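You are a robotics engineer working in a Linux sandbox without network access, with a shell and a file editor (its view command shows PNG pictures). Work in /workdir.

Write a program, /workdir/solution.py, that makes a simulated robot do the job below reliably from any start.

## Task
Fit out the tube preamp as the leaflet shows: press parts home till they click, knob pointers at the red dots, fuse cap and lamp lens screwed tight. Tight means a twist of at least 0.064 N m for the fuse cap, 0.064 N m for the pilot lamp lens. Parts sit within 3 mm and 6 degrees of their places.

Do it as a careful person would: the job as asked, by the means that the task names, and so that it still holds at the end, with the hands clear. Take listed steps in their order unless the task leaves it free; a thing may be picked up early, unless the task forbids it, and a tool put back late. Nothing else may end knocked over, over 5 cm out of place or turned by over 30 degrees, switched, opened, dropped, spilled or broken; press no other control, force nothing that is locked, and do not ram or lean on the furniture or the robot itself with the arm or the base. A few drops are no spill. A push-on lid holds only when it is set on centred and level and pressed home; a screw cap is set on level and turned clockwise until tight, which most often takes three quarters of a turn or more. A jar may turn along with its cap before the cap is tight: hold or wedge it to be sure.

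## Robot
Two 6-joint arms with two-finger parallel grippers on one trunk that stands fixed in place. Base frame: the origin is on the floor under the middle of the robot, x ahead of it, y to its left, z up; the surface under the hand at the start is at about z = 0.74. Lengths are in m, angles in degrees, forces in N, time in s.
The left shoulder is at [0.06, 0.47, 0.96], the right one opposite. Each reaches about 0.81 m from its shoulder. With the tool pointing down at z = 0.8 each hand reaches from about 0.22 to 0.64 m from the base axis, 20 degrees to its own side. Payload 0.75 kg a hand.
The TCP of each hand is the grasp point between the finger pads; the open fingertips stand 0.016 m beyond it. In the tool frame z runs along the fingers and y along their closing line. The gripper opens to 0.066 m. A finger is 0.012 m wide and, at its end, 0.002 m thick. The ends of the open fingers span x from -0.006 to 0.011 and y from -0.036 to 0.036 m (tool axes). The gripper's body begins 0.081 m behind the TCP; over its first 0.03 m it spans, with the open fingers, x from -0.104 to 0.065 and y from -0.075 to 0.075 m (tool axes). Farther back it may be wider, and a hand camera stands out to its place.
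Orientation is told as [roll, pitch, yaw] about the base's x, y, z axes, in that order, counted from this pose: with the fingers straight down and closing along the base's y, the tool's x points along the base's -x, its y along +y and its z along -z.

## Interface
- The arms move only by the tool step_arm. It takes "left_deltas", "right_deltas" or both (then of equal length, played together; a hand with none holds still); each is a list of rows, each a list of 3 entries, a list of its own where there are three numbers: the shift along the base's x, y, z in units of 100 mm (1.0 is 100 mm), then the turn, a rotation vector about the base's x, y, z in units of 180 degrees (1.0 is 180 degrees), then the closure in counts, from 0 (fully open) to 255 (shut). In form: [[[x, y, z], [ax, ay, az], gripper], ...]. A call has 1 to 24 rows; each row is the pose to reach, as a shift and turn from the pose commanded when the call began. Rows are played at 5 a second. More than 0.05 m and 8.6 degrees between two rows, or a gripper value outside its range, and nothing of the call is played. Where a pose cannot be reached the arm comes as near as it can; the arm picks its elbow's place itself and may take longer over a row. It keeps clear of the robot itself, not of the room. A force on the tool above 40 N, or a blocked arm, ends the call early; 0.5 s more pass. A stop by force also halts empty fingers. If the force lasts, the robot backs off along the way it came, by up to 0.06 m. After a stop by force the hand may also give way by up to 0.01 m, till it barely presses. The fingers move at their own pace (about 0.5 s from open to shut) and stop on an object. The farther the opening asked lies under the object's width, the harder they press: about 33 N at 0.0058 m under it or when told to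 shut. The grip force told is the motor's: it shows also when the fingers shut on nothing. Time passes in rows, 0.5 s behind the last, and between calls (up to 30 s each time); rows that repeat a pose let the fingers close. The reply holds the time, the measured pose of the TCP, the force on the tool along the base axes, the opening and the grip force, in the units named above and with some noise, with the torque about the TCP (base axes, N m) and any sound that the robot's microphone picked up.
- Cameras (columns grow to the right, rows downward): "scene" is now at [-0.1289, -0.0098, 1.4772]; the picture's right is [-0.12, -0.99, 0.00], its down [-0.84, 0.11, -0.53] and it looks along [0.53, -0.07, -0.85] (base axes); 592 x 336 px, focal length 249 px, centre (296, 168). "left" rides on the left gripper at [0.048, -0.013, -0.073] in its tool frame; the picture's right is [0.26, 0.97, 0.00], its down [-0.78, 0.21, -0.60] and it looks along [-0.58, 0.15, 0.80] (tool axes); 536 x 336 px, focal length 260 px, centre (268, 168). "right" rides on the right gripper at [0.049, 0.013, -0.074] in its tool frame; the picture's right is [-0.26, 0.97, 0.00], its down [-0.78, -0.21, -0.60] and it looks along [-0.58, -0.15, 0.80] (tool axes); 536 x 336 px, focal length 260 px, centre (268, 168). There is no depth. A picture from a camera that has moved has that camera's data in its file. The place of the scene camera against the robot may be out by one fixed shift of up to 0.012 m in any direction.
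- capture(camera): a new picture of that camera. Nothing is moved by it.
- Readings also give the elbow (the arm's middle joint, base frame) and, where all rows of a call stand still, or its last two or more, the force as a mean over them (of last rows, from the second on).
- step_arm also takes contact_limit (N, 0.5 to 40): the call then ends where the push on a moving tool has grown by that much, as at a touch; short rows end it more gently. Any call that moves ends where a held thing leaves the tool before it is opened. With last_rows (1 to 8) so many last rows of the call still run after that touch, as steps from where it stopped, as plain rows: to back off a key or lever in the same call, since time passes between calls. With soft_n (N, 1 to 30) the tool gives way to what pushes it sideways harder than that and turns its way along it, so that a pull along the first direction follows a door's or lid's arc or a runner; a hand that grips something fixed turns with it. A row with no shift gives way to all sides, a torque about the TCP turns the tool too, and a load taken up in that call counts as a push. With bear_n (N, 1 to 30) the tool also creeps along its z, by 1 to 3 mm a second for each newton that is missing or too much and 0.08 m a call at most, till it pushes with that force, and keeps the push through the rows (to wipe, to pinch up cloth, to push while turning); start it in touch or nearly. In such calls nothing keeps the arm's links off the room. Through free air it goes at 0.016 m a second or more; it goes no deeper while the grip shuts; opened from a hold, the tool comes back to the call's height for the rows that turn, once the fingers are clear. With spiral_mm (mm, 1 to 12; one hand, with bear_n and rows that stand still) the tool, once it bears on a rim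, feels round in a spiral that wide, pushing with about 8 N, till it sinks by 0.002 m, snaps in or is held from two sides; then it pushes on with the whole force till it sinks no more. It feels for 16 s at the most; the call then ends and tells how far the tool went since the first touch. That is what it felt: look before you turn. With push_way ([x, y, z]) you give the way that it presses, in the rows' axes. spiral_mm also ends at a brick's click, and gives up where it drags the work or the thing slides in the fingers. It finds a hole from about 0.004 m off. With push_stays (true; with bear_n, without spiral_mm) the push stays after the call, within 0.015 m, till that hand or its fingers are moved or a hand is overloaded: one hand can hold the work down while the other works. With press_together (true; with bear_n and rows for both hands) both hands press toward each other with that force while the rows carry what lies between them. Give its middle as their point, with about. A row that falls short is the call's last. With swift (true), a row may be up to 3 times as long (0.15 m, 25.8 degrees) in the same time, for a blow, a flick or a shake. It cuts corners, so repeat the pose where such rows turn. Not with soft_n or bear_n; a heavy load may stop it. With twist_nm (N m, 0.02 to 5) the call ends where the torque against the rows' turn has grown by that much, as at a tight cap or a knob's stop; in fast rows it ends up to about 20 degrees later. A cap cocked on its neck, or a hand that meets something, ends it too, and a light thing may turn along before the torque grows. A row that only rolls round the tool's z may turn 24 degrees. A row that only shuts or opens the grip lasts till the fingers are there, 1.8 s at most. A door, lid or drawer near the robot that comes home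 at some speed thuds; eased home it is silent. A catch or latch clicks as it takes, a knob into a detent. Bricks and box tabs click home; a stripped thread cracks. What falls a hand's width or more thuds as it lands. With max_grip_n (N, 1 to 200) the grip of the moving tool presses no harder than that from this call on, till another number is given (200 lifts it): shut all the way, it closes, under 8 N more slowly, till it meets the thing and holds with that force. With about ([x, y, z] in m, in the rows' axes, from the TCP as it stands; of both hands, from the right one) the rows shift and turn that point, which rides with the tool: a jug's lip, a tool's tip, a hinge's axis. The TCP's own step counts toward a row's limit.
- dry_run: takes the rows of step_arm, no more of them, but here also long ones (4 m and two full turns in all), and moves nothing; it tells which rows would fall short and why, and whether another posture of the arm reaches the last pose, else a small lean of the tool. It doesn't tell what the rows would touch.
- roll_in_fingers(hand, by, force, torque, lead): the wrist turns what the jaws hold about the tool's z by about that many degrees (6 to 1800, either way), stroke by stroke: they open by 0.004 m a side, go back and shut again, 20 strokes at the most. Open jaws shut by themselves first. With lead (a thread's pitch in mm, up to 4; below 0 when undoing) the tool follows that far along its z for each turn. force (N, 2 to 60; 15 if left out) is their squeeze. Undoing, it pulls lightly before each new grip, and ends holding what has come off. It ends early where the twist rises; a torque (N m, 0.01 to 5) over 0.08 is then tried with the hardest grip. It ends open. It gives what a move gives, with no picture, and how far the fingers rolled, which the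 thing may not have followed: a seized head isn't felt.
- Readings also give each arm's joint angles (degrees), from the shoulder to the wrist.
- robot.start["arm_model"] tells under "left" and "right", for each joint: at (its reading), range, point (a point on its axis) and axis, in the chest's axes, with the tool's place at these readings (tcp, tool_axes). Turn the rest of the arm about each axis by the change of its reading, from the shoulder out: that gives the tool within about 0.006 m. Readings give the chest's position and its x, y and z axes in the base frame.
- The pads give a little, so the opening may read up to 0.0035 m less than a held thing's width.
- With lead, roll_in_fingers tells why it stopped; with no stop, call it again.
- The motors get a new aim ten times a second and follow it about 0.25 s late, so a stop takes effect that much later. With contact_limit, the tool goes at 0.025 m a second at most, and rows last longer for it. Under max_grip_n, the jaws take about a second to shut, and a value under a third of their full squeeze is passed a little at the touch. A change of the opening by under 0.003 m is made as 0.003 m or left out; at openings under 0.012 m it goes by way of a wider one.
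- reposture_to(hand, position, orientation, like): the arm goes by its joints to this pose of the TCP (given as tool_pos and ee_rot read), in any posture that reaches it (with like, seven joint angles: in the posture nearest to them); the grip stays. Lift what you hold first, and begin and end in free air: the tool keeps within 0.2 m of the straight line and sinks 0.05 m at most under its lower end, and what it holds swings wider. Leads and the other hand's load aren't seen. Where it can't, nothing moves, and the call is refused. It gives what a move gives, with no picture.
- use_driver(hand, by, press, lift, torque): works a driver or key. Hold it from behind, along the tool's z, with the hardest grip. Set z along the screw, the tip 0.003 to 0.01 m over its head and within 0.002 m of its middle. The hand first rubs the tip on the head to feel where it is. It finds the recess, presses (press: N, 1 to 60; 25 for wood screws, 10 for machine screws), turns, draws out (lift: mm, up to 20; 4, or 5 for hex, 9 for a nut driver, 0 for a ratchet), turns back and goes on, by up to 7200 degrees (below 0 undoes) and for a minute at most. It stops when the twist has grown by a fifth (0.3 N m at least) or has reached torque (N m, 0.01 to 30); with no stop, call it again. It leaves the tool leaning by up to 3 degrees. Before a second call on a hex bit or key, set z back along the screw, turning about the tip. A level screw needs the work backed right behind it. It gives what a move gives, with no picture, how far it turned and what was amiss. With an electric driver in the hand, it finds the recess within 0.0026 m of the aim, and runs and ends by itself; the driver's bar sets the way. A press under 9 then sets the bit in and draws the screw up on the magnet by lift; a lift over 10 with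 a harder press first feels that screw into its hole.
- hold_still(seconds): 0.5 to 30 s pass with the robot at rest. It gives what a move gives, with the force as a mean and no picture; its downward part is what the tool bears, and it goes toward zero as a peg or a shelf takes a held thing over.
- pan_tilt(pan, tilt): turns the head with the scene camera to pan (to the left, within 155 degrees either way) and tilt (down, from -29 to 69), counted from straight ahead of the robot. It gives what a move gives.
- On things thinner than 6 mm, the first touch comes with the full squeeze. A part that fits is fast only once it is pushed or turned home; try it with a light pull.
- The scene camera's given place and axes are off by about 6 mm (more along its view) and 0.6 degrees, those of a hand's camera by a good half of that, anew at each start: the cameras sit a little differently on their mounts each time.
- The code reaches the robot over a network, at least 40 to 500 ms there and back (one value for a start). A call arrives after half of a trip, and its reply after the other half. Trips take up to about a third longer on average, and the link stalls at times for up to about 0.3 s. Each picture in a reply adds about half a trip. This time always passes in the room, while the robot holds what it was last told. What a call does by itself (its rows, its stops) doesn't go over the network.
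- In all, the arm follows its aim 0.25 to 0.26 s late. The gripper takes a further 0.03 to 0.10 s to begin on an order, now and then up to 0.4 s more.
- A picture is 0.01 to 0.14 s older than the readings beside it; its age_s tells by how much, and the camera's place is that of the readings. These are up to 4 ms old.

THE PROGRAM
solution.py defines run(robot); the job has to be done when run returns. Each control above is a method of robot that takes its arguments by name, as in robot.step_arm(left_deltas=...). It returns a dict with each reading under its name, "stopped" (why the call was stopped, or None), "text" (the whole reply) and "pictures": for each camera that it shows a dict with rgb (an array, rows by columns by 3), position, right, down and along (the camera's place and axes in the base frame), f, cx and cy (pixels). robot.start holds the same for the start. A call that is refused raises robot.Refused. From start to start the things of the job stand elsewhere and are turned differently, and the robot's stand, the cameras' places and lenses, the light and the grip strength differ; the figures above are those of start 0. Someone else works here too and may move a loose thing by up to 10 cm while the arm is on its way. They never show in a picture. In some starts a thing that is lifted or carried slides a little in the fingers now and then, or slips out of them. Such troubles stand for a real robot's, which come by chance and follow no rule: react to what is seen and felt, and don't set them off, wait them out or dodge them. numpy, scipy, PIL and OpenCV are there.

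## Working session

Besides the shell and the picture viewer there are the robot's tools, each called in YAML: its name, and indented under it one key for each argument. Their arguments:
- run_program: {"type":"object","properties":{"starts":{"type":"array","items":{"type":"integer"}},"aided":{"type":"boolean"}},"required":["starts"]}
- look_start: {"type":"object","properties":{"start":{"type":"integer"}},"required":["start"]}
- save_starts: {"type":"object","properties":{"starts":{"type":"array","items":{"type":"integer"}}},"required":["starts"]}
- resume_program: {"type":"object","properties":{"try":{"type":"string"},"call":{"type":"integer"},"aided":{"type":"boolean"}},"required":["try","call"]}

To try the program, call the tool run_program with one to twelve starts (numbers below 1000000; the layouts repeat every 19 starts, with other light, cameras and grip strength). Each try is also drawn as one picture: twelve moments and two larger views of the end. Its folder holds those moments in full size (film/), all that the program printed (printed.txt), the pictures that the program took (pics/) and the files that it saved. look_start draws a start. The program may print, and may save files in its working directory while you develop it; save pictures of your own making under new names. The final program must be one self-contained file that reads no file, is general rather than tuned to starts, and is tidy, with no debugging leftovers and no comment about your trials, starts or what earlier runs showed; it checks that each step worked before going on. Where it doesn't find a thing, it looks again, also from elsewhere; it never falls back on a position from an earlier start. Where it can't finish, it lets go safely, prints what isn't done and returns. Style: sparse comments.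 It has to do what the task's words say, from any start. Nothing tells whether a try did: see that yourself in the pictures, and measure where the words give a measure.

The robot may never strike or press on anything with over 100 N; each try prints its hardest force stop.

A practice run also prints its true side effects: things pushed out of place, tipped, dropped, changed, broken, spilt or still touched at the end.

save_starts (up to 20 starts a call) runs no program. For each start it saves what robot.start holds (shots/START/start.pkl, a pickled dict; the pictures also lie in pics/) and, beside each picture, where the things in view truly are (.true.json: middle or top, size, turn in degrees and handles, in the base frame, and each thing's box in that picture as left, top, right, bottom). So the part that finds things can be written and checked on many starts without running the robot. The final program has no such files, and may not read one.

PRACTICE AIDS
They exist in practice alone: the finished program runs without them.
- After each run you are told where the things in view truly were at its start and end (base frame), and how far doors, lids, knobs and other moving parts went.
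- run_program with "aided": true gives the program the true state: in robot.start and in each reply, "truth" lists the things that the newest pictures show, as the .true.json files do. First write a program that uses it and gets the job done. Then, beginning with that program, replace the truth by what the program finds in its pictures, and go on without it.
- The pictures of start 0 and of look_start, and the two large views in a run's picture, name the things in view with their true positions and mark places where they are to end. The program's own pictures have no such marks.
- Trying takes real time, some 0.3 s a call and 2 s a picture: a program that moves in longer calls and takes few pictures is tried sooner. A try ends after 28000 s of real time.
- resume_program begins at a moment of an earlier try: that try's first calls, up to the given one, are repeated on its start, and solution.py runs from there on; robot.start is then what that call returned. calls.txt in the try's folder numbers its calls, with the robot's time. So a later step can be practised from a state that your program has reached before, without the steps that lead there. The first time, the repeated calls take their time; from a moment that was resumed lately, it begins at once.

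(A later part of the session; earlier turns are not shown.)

```bash
cd /workdir && wc -l src/*.py && cat src/g_job.py
```

```text
  142 src/a_base.py
  169 src/b_see.py
  270 src/c_fit.py
  283 src/d_arm.py
   62 src/e_cell.py
  120 src/f_plan.py
  406 src/g_job.py
 1452 total


# ---------------------------------------------------------------- the job

# Views of the parts beside the chassis: the point looked at and its distance in mm, then rise and turn in degrees.
STOCK_VIEWS = [((0, 270, -30), 280, 57, 0), ((10, 245, -30), 270, 54, 40), ((10, 255, -30), 270, 54, -40),
               ((120, 265, -20), 240, 48, 0)]
TURNING_GRIP, EXTRA = 15, 0
RELAYS = MM * np.array([(-185, y) for y in (-50, -100, 0, -150, 50)])


class Job(Cell):
    """Fits the parts one by one, and looks at the outcome of each step."""

    def __init__(self, robot):
        super().__init__(robot)
        self.parts, self.done, self.arm = [], [], self.left
        self.load = self.held = self.imprint = None
        self.bias = np.eye(4)

    def others(self, part):
        return [other for other in self.parts if other is not part]

    # ------------------------------------------------------------ moving

    def use(self, arm):
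        if arm is not self.arm:
            self.travel(self.rest_pose(self.arm))
            self.arm = arm

    def travel(self, goal):
        """Up, across and down to a tool pose, just high enough to clear everything."""
        arm = self.arm
        if arm.astray:
            arm.rise(0.02)
        points = hand_points(max(arm.opening, arm.width))
        if self.load:
            points = np.r_[points, apply(self.held, part_points(self.load.kind))]
        for height in np.arange(min(arm.tool[2, 3], goal[2, 3], 0.2), 0.21, 8 * MM):
            up = arm.straight(arm.q, arm.lifted(arm.tool, height), 20 * MM)
            across = arm.curve(up[-1], arm.lifted(goal, height))
            swept = np.array([apply(arm.at(q), points) for q in np.linspace(up[-1], across[-1], 3 * len(across))])
            if min(clearance(swept, self.others(self.load)).min(), swept[..., 2].min() - RACK) > 13 * MM:
                break
        down = arm.straight(across[-1], goal, 15 * MM) if height > goal[2, 3] else []
        self.bias = np.eye(4)
        arrived = arm.follow(up + across + down)
        if self.load:
            self.check_load()
        if not arrived:
            raise Mishap('the arm met something on its way')

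    def place_hand(self, goal):
        """Comes down onto a tool pose, with the error that the last picture showed taken off."""
        self.arm.descend(inv(self.bias) @ goal)

    # ------------------------------------------------------------ looking

    def look(self):
        """A picture whose camera pose is corrected by the marks that it shows."""
        shot = self.arm.look()
        matches, camera, _ = match_marks(shot, shot.camera, (1.0 * MM, 0.3 * DEG))
        if matches >= 4:
            self.bias = camera @ inv(shot.camera)
        shot.camera = self.bias @ shot.camera
        return shot

    @property
    def tool(self):
        return self.bias @ self.arm.tool

    def view(self, target, distance, rise, turn):
        arm = self.arm
        heading = arm.heading(target) + turn
        R = leaning(heading, 57 - rise)
        goal = pose(R, target - distance * leaning(heading, 90 - rise)[:, 2] - R @ arm.mount[:3, 3])
        arm.opening = OPEN
        self.travel(arm.lifted(goal, 0))
        return self.look()

    def stand(self, shots, kind, T):
        """Refined pose of a standing part, on the level that suits it, and the share of its lines that agree."""
        reaches = (8, 5, 3, 2) if norm((shots[0].camera - T)[:3, 3]) < 0.13 else (4, 2.5, 1.5)
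        shift, _ = fit_outline(shots, kind.shape, lambda v: pose(None, v) @ T, [4 * MM] * 3, reaches)
        T = pose(None, shift) @ T
        T[2, 3] = LEVELS[np.abs(LEVELS - T[2, 3]).argmin()]
        shift, share = fit_outline(shots, kind.shape, lambda v: pose(None, (*v, 0)) @ T, [3 * MM] * 2, reaches[1:])
        T = pose(None, (*shift, 0)) @ T
        for shot in shots:
            T = with_pointer(shot, kind, T)
        return T, share

    def take_stock(self, arm):
        """Finds the loose parts on this arm's side of the chassis."""
        self.use(arm)
        shots = [self.view(MM * np.array(target) * [1, arm.sign, 1], distance * MM, rise, turn)
                 for target, distance, rise, turn in STOCK_VIEWS]
        self.parts = [part for part in self.parts if part.seated or part.pose[1, 3] * arm.sign < 0.16]
        poses = np.concatenate([shifted(pose(None, (0.04, 0.315 * arm.sign, z)), grid(0.15, 3 * MM)) for z in (MAT, HOLES)])

        def missing(kind):
            return kind.count - sum(part.kind is kind for part in self.parts)

        found = [(score, kind, T) for kind in KINDS if missing(kind)
                 for score, T in search(shots, kind, poses, missing(kind) + 2)]
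        for score, kind, T in sorted(found, key=lambda entry: -entry[0]):
            if score > 0.39 and missing(kind) and clearance(apply(T, [UP * 0.01]), self.parts) > kind.radius:
                self.parts.append(Part(kind, self.stand(shots, kind, T)[0]))

    def refine(self, shot, kind, T):
        """Pose of a part that stands close to T, and the share of its lines that agree."""
        shift, share = fit_outline([shot], kind.shape, lambda v: pose(None, v) @ T, MM * np.array([2, 2, 1.5]), (6, 4, 3, 2))
        return with_pointer(shot, kind, pose(None, shift * [1, 1, 0]) @ T), share

    def locate(self, part, span):
        """Looks at a part from near by, and round about if it is not where it was. Gives the picture."""
        shot, kind = self.look(), part.kind
        T, share = self.refine(shot, kind, part.pose)
        for _, rough in search([shot], kind, shifted(part.pose, grid(span, 1.5 * MM)), 1) if share < 0.6 else ():
            T, share = max((T, share), self.refine(shot, kind, rough), key=lambda fit: fit[1])
        score = likeness([shot], kind, T[None], 1.5)[0]
        say('locate %.2f %.2f' % (score, share), (T - part.pose)[:3, 3] / MM, 'yaw %.0f' % yaw_of(T), truth_of(self, kind, T))  #dev
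        if share < 0.42 or score < 0.2:
            self.parts.remove(part)
            raise Mishap(f'a {kind.name} is no longer where it was')
        part.pose = T
        return shot

    def see_load(self):
        """Finds how the held part lies in the fingers now, and gives the picture."""
        self.check_load()
        shot, part = self.look(), self.load
        held, fit = self.imprint.track(shot, self.tool @ pose(None, PAD), pose(None, -PAD) @ self.held)
        part.pose = with_pointer(shot, part.kind, self.tool @ pose(None, PAD) @ held)
        say('load %.2f' % fit, 'moved', unscrew(held @ inv(pose(None, -PAD) @ self.held))[[0, 2, 4]] / [MM, MM, DEG], 'tilt %.0f' % tilt_of(part.pose), 'yaw %.0f' % yaw_of(part.pose), 'bias', (self.tool - self.arm.tool)[:3, 3] / MM, truth_of(self, part.kind, part.pose))  #dev
        self.held = inv(self.tool) @ part.pose
        return shot

    def check_load(self):
        part = self.load
        if self.arm.width < 0.5 * part.kind.width:
            self.parts.remove(part)
            self.load = None
            raise Mishap(f'a {part.kind.name} has left the fingers')

    @property
    def foot(self):
        return (self.tool @ self.held)[:3, 3]

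    # ------------------------------------------------------------ taking and putting

    def take(self, part, grasp):
        """Grips a part and lifts it. False if it stands too far from where the grasp was planned."""
        arm, kind, planned = self.arm, part.kind, part.pose[:3, 3]

        def aim():
            return pose(None, part.pose[:3, 3] - planned) @ grasp

        arm.opening = kind.width + GAP
        tag('pre')  #dev
        self.travel(raised(grasp, 0.045))
        self.locate(part, 21 * MM)
        tag('at')  #dev
        for _ in range(3):
            if norm(part.pose[:3, 3] - planned) > 6 * MM:
                return False
            self.place_hand(aim())
            shot = self.locate(part, 9 * MM)
            error = (self.tool - aim())[:3, 3]
            say('grasp error', error / MM)  #dev
            if norm(error[:2]) < 2.3 * MM and abs(error[2]) < 3.5 * MM:
                break
            arm.rise(0.02)
        else:
            return False
        tag('shut')  #dev
        self.shut(part, shot, 12 if kind is FUSE else 200)
        self.imprint = Imprint(self.see_load(), kind, part.pose)
        tag('lift')  #dev
        arm.line(raised(arm.tool, 0.02), 4 * MM)
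        self.check_load()
        return True

    def shut(self, part, shot, force):
        """Closes the fingers on a part, which they bring into their middle."""
        self.imprint = Imprint(shot, part.kind, part.pose)
        self.arm.jaws(0, 3, max_grip_n=force)
        self.load, self.held = part, inv(self.tool) @ part.pose
        axis = self.held[:3, 2]
        self.held[:3, :3] = turn_between(axis, unit(axis * [1, 0, 1])) @ self.held[:3, :3]
        self.held[1, 3] = 0
        say('width %.1f' % (self.arm.width / MM))  #dev
        self.check_load()

    def hold_at(self, goal, put):
        """Carries the load to a pose in free air; a part without a key is turned as suits the planned tool pose."""
        arm, kind = self.arm, self.load.kind

        def tool_goal():
            turn = 0 if kind in KEYED and goal[2, 3] > PLATE else yaw_of(put @ self.held @ inv(goal)) * DEG
            return goal @ pose(rot(UP * turn)) @ inv(self.held)

        tag('high')  #dev
        self.travel(raised(tool_goal(), 0.02))
        self.see_load()
        tag('hover')  #dev
        for attempt in range(4):
            if attempt:
                arm.rise(0.014)
            self.place_hand(tool_goal())
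            self.see_load()
            error = unscrew(inv(tool_goal() @ self.held) @ self.load.pose)
            say('hover error', error / np.repeat([MM, DEG], 3))  #dev
            if norm(error[:2]) < (1.5 + 0.5 * attempt) * MM and norm(error[3:]) < (2.5 + 0.5 * attempt) * DEG:
                return
        raise Mishap(f'the {kind.name} could not be held over its place')

    def lower(self, height):
        self.arm.line(raised(self.arm.tool, height - self.foot[2]), 3 * MM, free=False, steady=True)
        self.check_load()

    def release(self):
        self.arm.let_go(self.load.kind.width + GAP)
        self.load = None

    def back_off(self, part):
        """Lifts the open fingers clear of the part between them."""
        tips = apply(self.tool, [0, 0, 0.017])[2]
        self.arm.rise(max(part.pose[2, 3] + part.kind.height + 0.016 - tips, 0.015))

    def set_down(self, goal, put):
        part = self.load
        self.hold_at(raised(goal, 5 * MM), put)
        tag('set')  #dev
        self.lower(goal[2, 3] - 3 * MM)
        part.pose = pose(rot(UP * yaw_of(part.pose) * DEG), np.r_[self.foot[:2], goal[2, 3]])
        self.release()
        self.back_off(part)

    def relay(self, part, seat):
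        """Puts a part on the table in front of the chassis, where both arms reach it."""
        others = self.others(part)
        spots = [spot for spot in RELAYS if clearance(np.array([[*spot, TABLE + 0.01]]), others) > 0.04]
        for turn in sorted(range(-160, 181, 20), key=abs) if part.kind in KEYED else (0,):
            for spot in spots[:2]:
                for arm in sorted(self.arms, key=lambda arm: -arm.sign * part.pose[1, 3]):
                    goal = pose(rot(UP * turn * DEG), (*spot, TABLE))
                    move = plan_move(arm, part, goal, others, part.kind in KEYED)
                    if move:
                        self.use(arm)
                        say('relay', describe(move))  #dev
                        if self.take(part, move[0]):
                            self.set_down(goal, move[1])
                        return
        raise Trouble(f'a {part.kind.name} stands where no hand can take it')

    # ------------------------------------------------------------ fitting

    def latched(self):
        return self.arm.heard.count('snap') > self.arm.heard.count('pop')

    def enter(self, seat, put):
        """Brings the load into its seat far enough to be let go of. True if it went straight in."""
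        arm, kind = self.arm, seat.kind
        for _ in range(4):
            self.hold_at(seat.at(seat.entry + 3 * MM), put)
            tag('down')  #dev
            self.lower(seat.led - 2 * MM)
            say('lowered', (self.foot - seat.pose[:3, 3]) / MM, 'F', arm.force)  #dev
            if self.foot[2] > seat.caught:
                arm.push(3, self.foot)
                say('nudged', (self.foot - seat.pose[:3, 3]) / MM, 'F', arm.force)  #dev
            straight = self.foot[2] < seat.caught
            if not straight:
                arm.bear(6)
            self.see_load()
            say('entered', (self.foot - seat.pose[:3, 3]) / MM, 'F', arm.force)  #dev
            if self.latched() or (self.foot[2] < seat.caught and norm((self.foot - seat.pose[:3, 3])[:2]) < 6 * MM):
                return straight
            arm.rise(seat.entry + 0.02 - self.foot[2])
        raise Mishap(f'the {kind.name} does not go in at {seat.name}')

    def push_until_click(self, point, forces):
        for force in forces:
            if self.latched() or not self.arm.push(force, point):
                break
            say('push', force, self.tool[:3, 3] / MM, self.arm.force)  #dev

    def press_home(self, seat):
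        """Presses on the top of a part with the fingertips until it clicks."""
        arm, kind = self.arm, seat.kind
        top = seat.pose[:3, 3] + UP * (kind.height - 6.5 * MM * (kind is TUBE))
        headings = arm.heading(top) + np.arange(-60, 61, 15)
        poses = [pose(leaning(heading, tilt), top) @ pose(None, (-5 * MM * (tilt > 0), 0, -16.5 * MM))
                 for tilt in TILTS for heading in headings]
        merit = merits(poses, 12 * MM, [part for part in self.parts if norm((part.pose - seat.pose)[:2, 3]) > 0.01])
        merit -= (0.2 * TILTS[:, None] + 0.04 * np.abs(headings - arm.heading(top))).ravel()
        goal = next(poses[k] for k in np.argsort(-merit) if arm.reaches(poses[k], 10))
        tag('press')  #dev
        say('goal', describe([goal]))  #dev
        arm.opening = 12 * MM
        self.travel(raised(goal, 0.028))
        self.look()  #dev
        self.place_hand(raised(goal, 9 * MM))
        arm.line(raised(inv(self.bias) @ goal, -MM), 3 * MM, free=False, steady=True)
        say('touch', self.tool[:3, 3] / MM, arm.force)  #dev
        self.push_until_click(top, (8, 14, 20, 25, 30))
        self.look()  #dev
        arm.let_go(12 * MM)
        arm.rise(0.02)

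    def twist(self, axis, angle, rise, **options):
        """Turns the tool about an upright axis by an angle in degrees."""
        arm = self.arm
        start, q, path = arm.tool, arm.q, []
        for turn in np.linspace(0, angle, int(abs(angle) / 6.5) + 2)[1:]:
            q = arm.must_solve(raised(axis @ pose(rot(UP * turn * DEG)) @ inv(axis) @ start, rise), q)
            path.append(q)
        return arm.follow(path, False, **options)

    def screw_tight(self, part, seat):
        """Turns a part clockwise, stroke by stroke, until it twice resists with more than the twist asked for."""
        arm, stops = self.arm, 0
        heading, tilt = plan_stroke(arm, seat, self.others(part))
        tag('screw')  #dev
        say('heading %.0f tilt %d' % (heading, tilt))  #dev
        for stroke in range(16):
            if arm.astray or not stroke:
                self.back_off(part)
                arm.line(raised(grasp_pose(part.kind, part.pose, heading, tilt), 0.025))
            self.place_hand(grasp_pose(part.kind, part.pose, heading, tilt))
            self.shut(part, self.inspect(part, seat), TURNING_GRIP if stops < 2 else 200)
            axis, start = inv(self.bias) @ seat.pose, arm.tool
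            stops = 0 if self.twist(axis, -STROKE, -3 * MM, twist_nm=0.12) else stops + 1
            turned = -yaw_of(arm.tool @ inv(start))
            say('stroke %.0f' % turned, 'wound %.2f' % ((arm.aim - arm.q)[5] / DEG), 'M', arm.torque * 100, 'F', arm.force, 'w %.1f' % (arm.width / MM), (self.foot - seat.pose[:3, 3]) / MM)  #dev
            self.release()
            if stops == 2 + EXTRA:
                return self.back_off(part)
            if not arm.astray:
                self.twist(axis, turned, 8 * MM)
        raise Trouble(f'the {part.kind.name} does not come tight')

    def inspect(self, part, seat):
        """Looks at a part that has been let go of in its seat, from between the open fingers."""
        shot, kind = self.look(), part.kind
        fits = []
        for lift in (0, 3 * MM, 7 * MM):
            T = raised(seat.pose, lift)
            v, share = fit_outline([shot], kind.shape, lambda v: T @ screw(np.r_[v, 0]), [MM, MM, 2 * MM, DEG, DEG], (5, 3, 2))
            fits.append((share, with_pointer(shot, kind, T @ screw(np.r_[v, 0]))))
        share, T = max(fits, key=lambda fit: fit[0])
        say('inspect %.2f' % share, unscrew(inv(seat.pose) @ T) / np.repeat([MM, DEG], 3), truth_of(self, kind, T))  #dev
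        part.pose = pose(None, T[:3, 3]) if share > 0.4 else seat.pose
        return shot

    def install(self, part, seat, move):
        arm, kind = self.arm, seat.kind
        if not self.take(part, move[0]):
            return False
        arm.heard = ''
        straight = self.enter(seat, move[1])
        if straight and kind in KEYED + (TUBE,):
            self.push_until_click(self.foot, (8, 14, 19))
        self.release()
        tag('after')  #dev
        self.inspect(part, seat)
        if kind in SCREWED:
            self.screw_tight(part, seat)
        else:
            self.back_off(part)
            if kind is not FUSE and not self.latched():
                self.press_home(seat)
        part.pose, part.seated = seat.pose, True
        say('DONE latched', self.latched())  #dev
        return True

    def fit(self, seat):
        """Gets a part of the right kind into the seat, by way of the table if no arm reaches both."""
        kind = seat.kind
        for _ in range(5):
            step(seat)  #dev
            try:
                loose = [part for part in self.parts if part.kind is kind and not part.seated]
                if not loose:
                    for arm in (self.arm, self.other(self.arm)):
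                        self.take_stock(arm)
                    continue
                part = min(loose, key=lambda part: min(arm.distance(part.pose[:3, 3]) for arm in self.arms))
                for arm in sorted(self.arms, key=lambda arm: -arm.sign * seat.pose[1, 3]):
                    move = plan_move(arm, part, seat.at(seat.led), self.others(part), kind in KEYED, 40 if kind is RECTIFIER else 28)
                    if move:
                        self.use(arm)
                        say('move', describe(move))  #dev
                        if self.install(part, seat, move):
                            return
                        break
                else:
                    self.relay(part, seat)
            except Mishap as why:
                print(f'{seat.name}: {why}')
                if self.load:
                    raise Trouble('stuck with a load')
                self.arm.rise(0.04)
                self.take_stock(self.arm)
        raise Trouble(f'no {kind.name} could be fitted at {seat.name}')
```

```bash
cd /workdir && cat src/d_arm.py src/e_cell.py
```

```text
# ---------------------------------------------------------------- arms

OPEN = 0.066
PLAY = np.radians([0.12, 0.8, 0.38, 0.14, 0.22, 0.15])     # half the friction band of each joint
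SAG = np.radians([0, -1.17, -0.48, 0, -0.08, 0])           # the middle of that band
SAG_RANGE = np.radians([0.15, 0.35, 0.45, 0.35, 0.35, 0.35])
STIFFNESS = np.array([135.0, 230.0, 230.0, 30.0, 80.0, 16.0])
# Three cross-sections of a finger from its pad's middle line, a little on the large side.
FINGER = MM * np.array([[(6.5, 0, 17.5), (6.5, 3, 17.5), (-6.5, 3, 17.5), (-6.5, 0, 17.5)],
                        [(14, 0, -20), (15, 19, -20), (-15, 19, -20), (-14, 0, -20)],
                        [(21, 0, -42), (28, 42, -42), (-26, 35, -50), (-22, 0, -50)]])
FINGER_EDGES = MM * np.array([((-3, 0, 16.5), (3, 0, 16.5)), ((-20.4, 3.9, -30), (-5.55, 0, 14)),
                              ((5.5, 2.15, 14), (10.85, 11.1, -10))])
# Gripper body, camera and motor as boxes in the tool frame.
BODY = MM * np.array([((-32, -78, -110), (32, 78, -58)), ((32, -35, -95), (70, 35, -60)),
                      ((-104, -25, -145), (-32, 25, -95))])
PAD = MM * np.array([0, 0, 8])


def hand_points(opening):
    """Points on the outside of the hand, in the tool frame."""
    loops = np.concatenate([np.linspace(a, b, 6) for a, b in zip(FINGER, FINGER[1:])])
    finger = np.concatenate([loops + t * (np.roll(loops, 1, 1) - loops) for t in (0, 0.33, 0.67)]).reshape(-1, 3)
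    points = [(finger + [0, opening / 2, 0]) * [1, side, 1] for side in (-1, 1)]
    for low, high in BODY:
        box = np.stack(np.meshgrid(*[np.linspace(a, b, int((b - a) / 0.014) + 2) for a, b in zip(low, high)]), -1)
        points += [face.reshape(-1, 3) for face in (box[0], box[-1], box[:, 0], box[:, -1], box[:, :, -1])]
    return np.concatenate(points)


class Arm:
    """One arm. Poses are in the chassis frame, and the joints' friction is led by the command."""

    def __init__(self, robot, side, chassis):
        self.robot, self.side, self.chassis = robot, side, chassis
        self.sign = 1 if side == 'left' else -1
        self.chain = Chain(robot.start, side)
        self.offsets, self.drag = np.zeros(6), np.zeros(6)
        self.trim = SAG
        self.opening, self.fixes, self.heard, self.astray = OPEN, [], '', False
        self.note(robot.start)
        self.aim = self.q
        self.given_mount = inv(self.chain.forward(self.q)) @ camera_pose(robot.start['pictures'][side])
        self.mount, self.jaw = self.given_mount, np.eye(4)

    def note(self, reply):
        def reading(name):
            return np.array(reply[f'{self.side}_{name}'])

        axes = Rotation.from_euler('xyz', reading('ee_rot'), degrees=True).as_matrix() @ TOOL_DOWN
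        joints = np.radians(reading('joint angles'))[Chain.JOINTS]
        finer = self.chain.inverse(pose(axes, reading('tool_pos')), joints, limited=False)
        self.q = joints if finer is None else finer
        self.width, self.force = float(reading('width')), reading('contact_force')
        self.torque, self.stopped = reading('torque'), reply.get('stopped')
        self.heard += str(reply.get('heard', ''))

    def at(self, q):
        return inv(self.chassis) @ self.chain.forward(q + self.offsets) @ self.jaw

    @property
    def tool(self):
        return self.at(self.q)

    def heading(self, point):
        """Direction from the shoulder to a point, in degrees."""
        way = point[:2] - apply(inv(self.chassis), self.chain.points[0])[:2]
        return np.arctan2(way[1], way[0]) / DEG

    def distance(self, point):
        return norm(apply(self.chassis, point) - self.chain.points[0])

    def solve(self, goal, near=None):
        if near is None:
            heading = self.heading(goal[:3, 3])
            twist = rotvec(leaning(heading, 0).T @ goal[:3, :3])[2] / DEG
            near = np.radians([-self.sign * heading, 20, 80, 0, 60, -self.sign * twist])
        q = self.chain.inverse(self.chassis @ goal @ inv(self.jaw), near + self.offsets)
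        return None if q is None else q - self.offsets

    def reaches(self, goal, spare=8):
        q = self.solve(goal)
        return q is not None and q[2] > self.chain.limits[2, 0] + spare * DEG

    def send(self, aims, **options):
        grip = round(255 * (1 - self.opening / OPEN))
        for first in range(0, len(aims), 24):
            origin, batch = self.chain.forward(self.aim), aims[first:first + 24]
            rows = [[((T - origin)[:3, 3] * 10).tolist(), (rotvec(T @ inv(origin)) / np.pi).tolist(), grip]
                    for T in map(self.chain.forward, batch)]
            self.note(self.robot.step_arm(**{self.side + '_deltas': rows}, **options))
            self.aim = self.q if self.stopped else batch[-1]
            self.astray |= bool(self.stopped) or 'bear_n' in options
            if self.stopped:
                return False
        return True

    def bridge(self, aims):
        """The aims, with as many between them as the limits on a row ask for."""
        rows = [self.aim]
        for aim in aims:
            for parts in count(1):
                between = np.linspace(rows[-1], aim, parts + 1)
                poses = [self.chain.forward(q) for q in between]
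                if all(norm((B - A)[:3, 3]) < 0.047 and norm(rotvec(B @ inv(A))) < 8.1 * DEG
                       for A, B in zip(poses, poses[1:])):
                    break
            rows += list(between[1:])
        return rows[1:]

    def follow(self, path, free=True, steady=False, **options):
        """Goes through the joint readings of the path. A steady shoulder is not led back."""
        aims, q, turned_at = [], self.q, self.q
        for target in path:
            drag = np.where(np.abs(target - q) > 0.02 * DEG, np.sign(target - q), self.drag)
            drag[1] = 1 if steady else drag[1]
            turned_at, self.drag, q = np.where(drag == self.drag, turned_at, q), drag, target
            aims.append(target + self.trim + PLAY * self.drag)
        done = self.send(self.bridge(aims), **options)
        if done and free:
            short = q - self.q
            telling = ((self.q - turned_at) * self.drag > 0.1 * DEG) | (short * self.drag > 0)
            self.trim = SAG + np.clip(self.trim - SAG + 0.6 * short * telling, -SAG_RANGE, SAG_RANGE)
        return done

    def must_solve(self, goal, near=None):
        q = self.solve(goal, near)
        if q is None:
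            raise Mishap(f'a place is out of reach for the {self.side} arm')
        return q

    def straight(self, q, goal, stride):
        """Path along a line that slows down at its end."""
        start, path = self.at(q), []
        length = max(norm((goal - start)[:3, 3]), 0.12 * norm(rotvec(goal @ inv(start))))
        steps = list(np.linspace(0, 1, int(length / stride) + 2)[1:-1])
        if min(length, stride) > 5 * MM:
            steps.append(1 - 0.25 / (len(steps) + 1))
        for t in steps:
            between = self.solve(blend(start, goal, t), q)
            if between is not None:
                q = between
                path.append(q)
        return path + [self.must_solve(goal, q)]

    def curve(self, q, goal):
        """Quick path by the joints that slows down at its end."""
        target = self.must_solve(goal)
        rows = max(norm((goal - self.at(q))[:3, 3]) / 0.035, np.abs(target - q).max() / (7 * DEG))
        path = list(np.linspace(q, target, int(rows) + 2))
        return path[1:-1] + [target + (path[-2] - target) * t for t in (0.4, 0.1, 0.0)]

    def line(self, goal, stride=15 * MM, free=True, **options):
        return self.follow(self.straight(self.q, goal, stride), free, **options)

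    def swing(self, goal):
        return self.follow(self.curve(self.q, goal))

    def lifted(self, T, height):
        """The pose raised to a height, and drawn toward the shoulder as far as the reach asks for."""
        T = raised(T, max(0.0, height - T[2, 3]))
        for _ in range(30):
            if self.reaches(T, 1):
                break
            T = pose(None, -4 * MM * leaning(self.heading(T[:3, 3]), 90)[:, 2]) @ T
        return T

    def rise(self, by):
        """Straight up into free air, where the commanded pose is made known again if a push has changed it."""
        goal = self.lifted(self.tool, self.tool[2, 3] + by)
        for _ in range(4):
            self.line(goal, 7 * MM, free=not self.astray)
            if not self.astray:
                return
            self.aim = self.q + self.trim + PLAY * self.drag
            if self.tool[2, 3] > goal[2, 3] - 8 * MM:
                break
        self.reset(self.lifted(goal, max(goal[2, 3], self.tool[2, 3]) + 5 * MM))

    def descend(self, goal, tolerance=0.7 * MM):
        """Comes down onto a pose in ever shorter steps, each of which makes up for the last."""
        for height in MM * np.array([12, 7, 4, 2, 0.7, 0, -0.3, -0.6, -0.9]):
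            error = (self.tool - goal)[:3, 3]
            if error[2] < -2 * MM or (error[2] < 1.2 * MM and norm(error[:2]) < tolerance):
                break
            if error[2] > height + MM or height < MM:
                self.line(raised(goal, height), 8 * MM, steady=True)

    def reset(self, goal):
        """Joint move of the robot's own, which also makes the commanded pose known."""
        target = self.must_solve(goal)
        self.drag, self.astray = np.sign(target - self.q), False
        self.aim = target + self.trim + PLAY * self.drag
        T = self.chain.forward(self.aim)
        angles = Rotation.from_matrix(T[:3, :3] @ TOOL_DOWN).as_euler('xyz', degrees=True)
        self.note(self.robot.reposture_to(hand=self.side, position=T[:3, 3].tolist(), orientation=angles.tolist(),
                                          like=np.degrees(np.insert(self.aim, 2, 0)).tolist()))

    def jaws(self, opening, rows=2, **options):
        self.opening = opening
        self.send([self.aim] * rows, **options)

    def let_go(self, opening):
        """Takes the push off and opens the fingers."""
        self.opening, self.drag = min(opening, OPEN), np.zeros(6)
        self.send(self.bridge([self.q + self.trim] * 3), max_grip_n=200)

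    def bear(self, force):
        """Feels for the hole under the held part and pushes it in."""
        self.send([self.aim] * 2, bear_n=force, push_way=[0, 0, -1], spiral_mm=4)

    def push(self, force, point):
        """Presses straight down at a point, by as much as the soft joints yield to that force."""
        T, J = self.chain.forward(self.q + self.offsets, True)
        lever = apply(self.chassis, point) - T[:3, 3]
        lean = J.T @ np.r_[-force * UP, np.cross(lever, -force * UP)] / STIFFNESS
        aim = self.q + self.trim + lean + PLAY * np.sign(lean) * [0, 1, 1, 0, 1, 0]
        return self.send(self.bridge(list(np.linspace(self.aim, aim, 4)[1:]) + [aim]))

    def look(self):
        reply = self.robot.capture(camera=self.side)
        self.heard += str(reply.get('heard', ''))
        REC['truth'] = reply.get('truth'); reply.get('heard') and say('   >> capture heard', reply['heard'])  #dev
        shot = Shot(reply['pictures'][self.side], self.tool @ self.mount)
        for side in (-1, 1) if self.width > 15 * MM else ():
            corners = (FINGER.reshape(-1, 3) + [0, self.width / 2, 0]) * [1, side, 1]
            outline = cv2.convexHull(np.int32(shot.project(corners, self.mount)))
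            cv2.fillConvexPoly(shot.free, outline, 0.0)
        return shot

    def find_fingers(self, shots):
        """Moves the tool frame to the middle of the fingertips, as the camera shows them."""
        shot = shots[0]
        shot.rgb, shot.blurs, shot.camera = np.max([s.rgb for s in shots], 0), {}, self.mount
        shot.free = np.ones_like(shot.free)
        t = (np.arange(16).reshape(4, 4, 1) + 0.5) / 16
        runs = [((a + t * (b - a) + [0, OPEN / 2, 0]) * [1, side, 1], (0 * t + b - a) * [side, 1, side])
                for side in (-1, 1) for a, b in FINGER_EDGES]
        points, tangents = map(np.concatenate, zip(*runs))

        def drawn(shift):
            uv = shot.project(points + shift)
            return uv, unit(shot.project(points + shift + 0.01 * tangents) - uv)[..., ::-1] * [1, -1]

        usual = np.array([2.6 * MM, 0, 0])
        shifts = usual + MM * np.mgrid[-6:6.1:1.5, -6:6.1:1.5, -9:9.1:1.5].reshape(3, -1).T
        uv, normal = drawn(shifts[:, None, None])
        light = np.log(shot.blurred(1.5).max(2) + 20)
        contrast = (shot.sample(uv + 3 * normal, light) - shot.sample(uv - 3 * normal, light)).mean(2)
        shift = shifts[np.abs(np.tanh(contrast).mean(1)).argmax()]
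        for reach in (5, 3, 2):
            uv, normal = drawn(shift)
            offset, _ = nearest_edges(shot, uv, normal, reach)
            shift = usual + adjust(lambda v: (((drawn(usual + v)[0] - uv) * normal).sum(2).mean(1) - offset) / 0.5,
                                   [3 * MM] * 3, shift - usual)[0]
        self.jaw = pose(None, shift)
        self.mount, self.given_mount = inv(self.jaw) @ self.mount, inv(self.jaw) @ self.given_mount

    def keep_fix(self, camera, information):
        """Stores where the marks show the camera to be at the present joint readings."""
        scatter = np.linalg.inv(information) + np.diag(np.repeat([0.3 * MM, 0.1 * DEG], 3) ** 2)
        self.fixes.append((self.q, camera, np.linalg.cholesky(np.linalg.inv(scatter)).T))


def calibrate(arms, rough):
    """Fits the joint offsets, the camera mounts and the chassis pose to all camera fixes."""
    prior = np.r_[[0.015, 0.015, 0.004, 0.05], ([0.06] * 6 + [0.004] * 3 + [0.008] * 3) * len(arms)]

    def adopt(v):
        chassis = pose(rot(UP * v[3]) @ rough[:3, :3], rough[:3, 3] + v[:3])
        for arm, own in zip(arms, v[4:].reshape(-1, 12)):
            arm.chassis, arm.offsets, arm.mount = chassis, own[:6], arm.given_mount @ screw(own[6:])

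    def misfit(v):
        adopt(v)
        return np.concatenate([weight @ unscrew(inv(camera) @ arm.at(q) @ arm.mount)
                               for arm in arms for q, camera, weight in arm.fixes])

    v, _ = adjust(misfit, prior, soft=1000, rounds=3)
    v, _ = adjust(misfit, prior, v, soft=4)
    return np.sqrt(np.mean(misfit(v) ** 2))


# ---------------------------------------------------------------- the work place

TOP_HEIGHT = 0.802
# Views of the printed marks: fingertip place in mm, then heading, tilt and roll in degrees.
SURVEY = {
    'left': [((-40, 150, 120), 30, 40, -135), ((-60, 80, 130), -30, 40, -90), ((-140, 180, 100), -15, 0, -90),
             ((-80, 190, 80), 15, 0, -45), ((10, 0, 110), 0, 25, 135), ((-130, 15, 110), 15, 35, 0)],
    'right': [((-100, -60, 130), -30, 40, 90), ((10, -110, 160), 30, 40, 45), ((-70, -120, 100), 30, 5, 45),
              ((-130, -130, 110), 30, 40, -90), ((-80, 30, 80), -30, 40, 0), ((-140, -90, 90), -15, 0, 0)]}


class Cell:
    """Both arms, and where the chassis stands between them."""

    def __init__(self, robot):
        self.robot = robot
        self.rough = self.sight_chassis()
        self.arms = self.left, self.right = [Arm(robot, side, self.rough) for side in ('left', 'right')]

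    def sight_chassis(self):
        score, chassis = find_chassis(self.robot.start['pictures']['scene'], TOP_HEIGHT)
        for pan in (0, 25, -25):
            if score < 0.45:
                self.robot.pan_tilt(pan=pan, tilt=50)
                score, chassis = find_chassis(self.robot.capture(camera='scene')['pictures']['scene'], TOP_HEIGHT)
        if score < 0.35:
            raise Trouble('the chassis was not found')
        return chassis

    def other(self, arm):
        return self.right if arm is self.left else self.left

    def rest_pose(self, arm):
        point = apply(inv(arm.chassis), [0.38, 0.29 * arm.sign, 0.98])
        return pose(leaning(arm.heading(point), 15), point)

    def survey(self):
        """Calibrates each arm against the marks printed on the chassis."""
        for arm in self.arms:
            arm.reset(self.rest_pose(arm))
        shots = {arm: [] for arm in self.arms}
        for arm in self.arms:
            for attempt, (point, turn, tilt, roll) in enumerate(SURVEY[arm.side] * 2):
                if attempt >= 6 and len(arm.fixes) >= 5:
                    break
                point = MM * np.array(point) + UP * 0.02 * (attempt >= 6)
                view = pose(leaning(arm.heading(point) + turn, tilt, roll), point)
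                if not arm.reaches(view, 2):
                    continue
                arm.swing(view)
                shots[arm].append(arm.look())
                matches, camera, information = find_marks(shots[arm][-1])
                if matches >= 10:
                    arm.keep_fix(camera, information)
                    misfit = calibrate(self.arms, self.rough)
            if len(arm.fixes) < 3 or misfit > 3:
                raise Trouble(f'the {arm.side} camera could not make out the chassis')
            arm.swing(self.rest_pose(arm))
        for arm in self.arms:
            arm.find_fingers(shots[arm])
```

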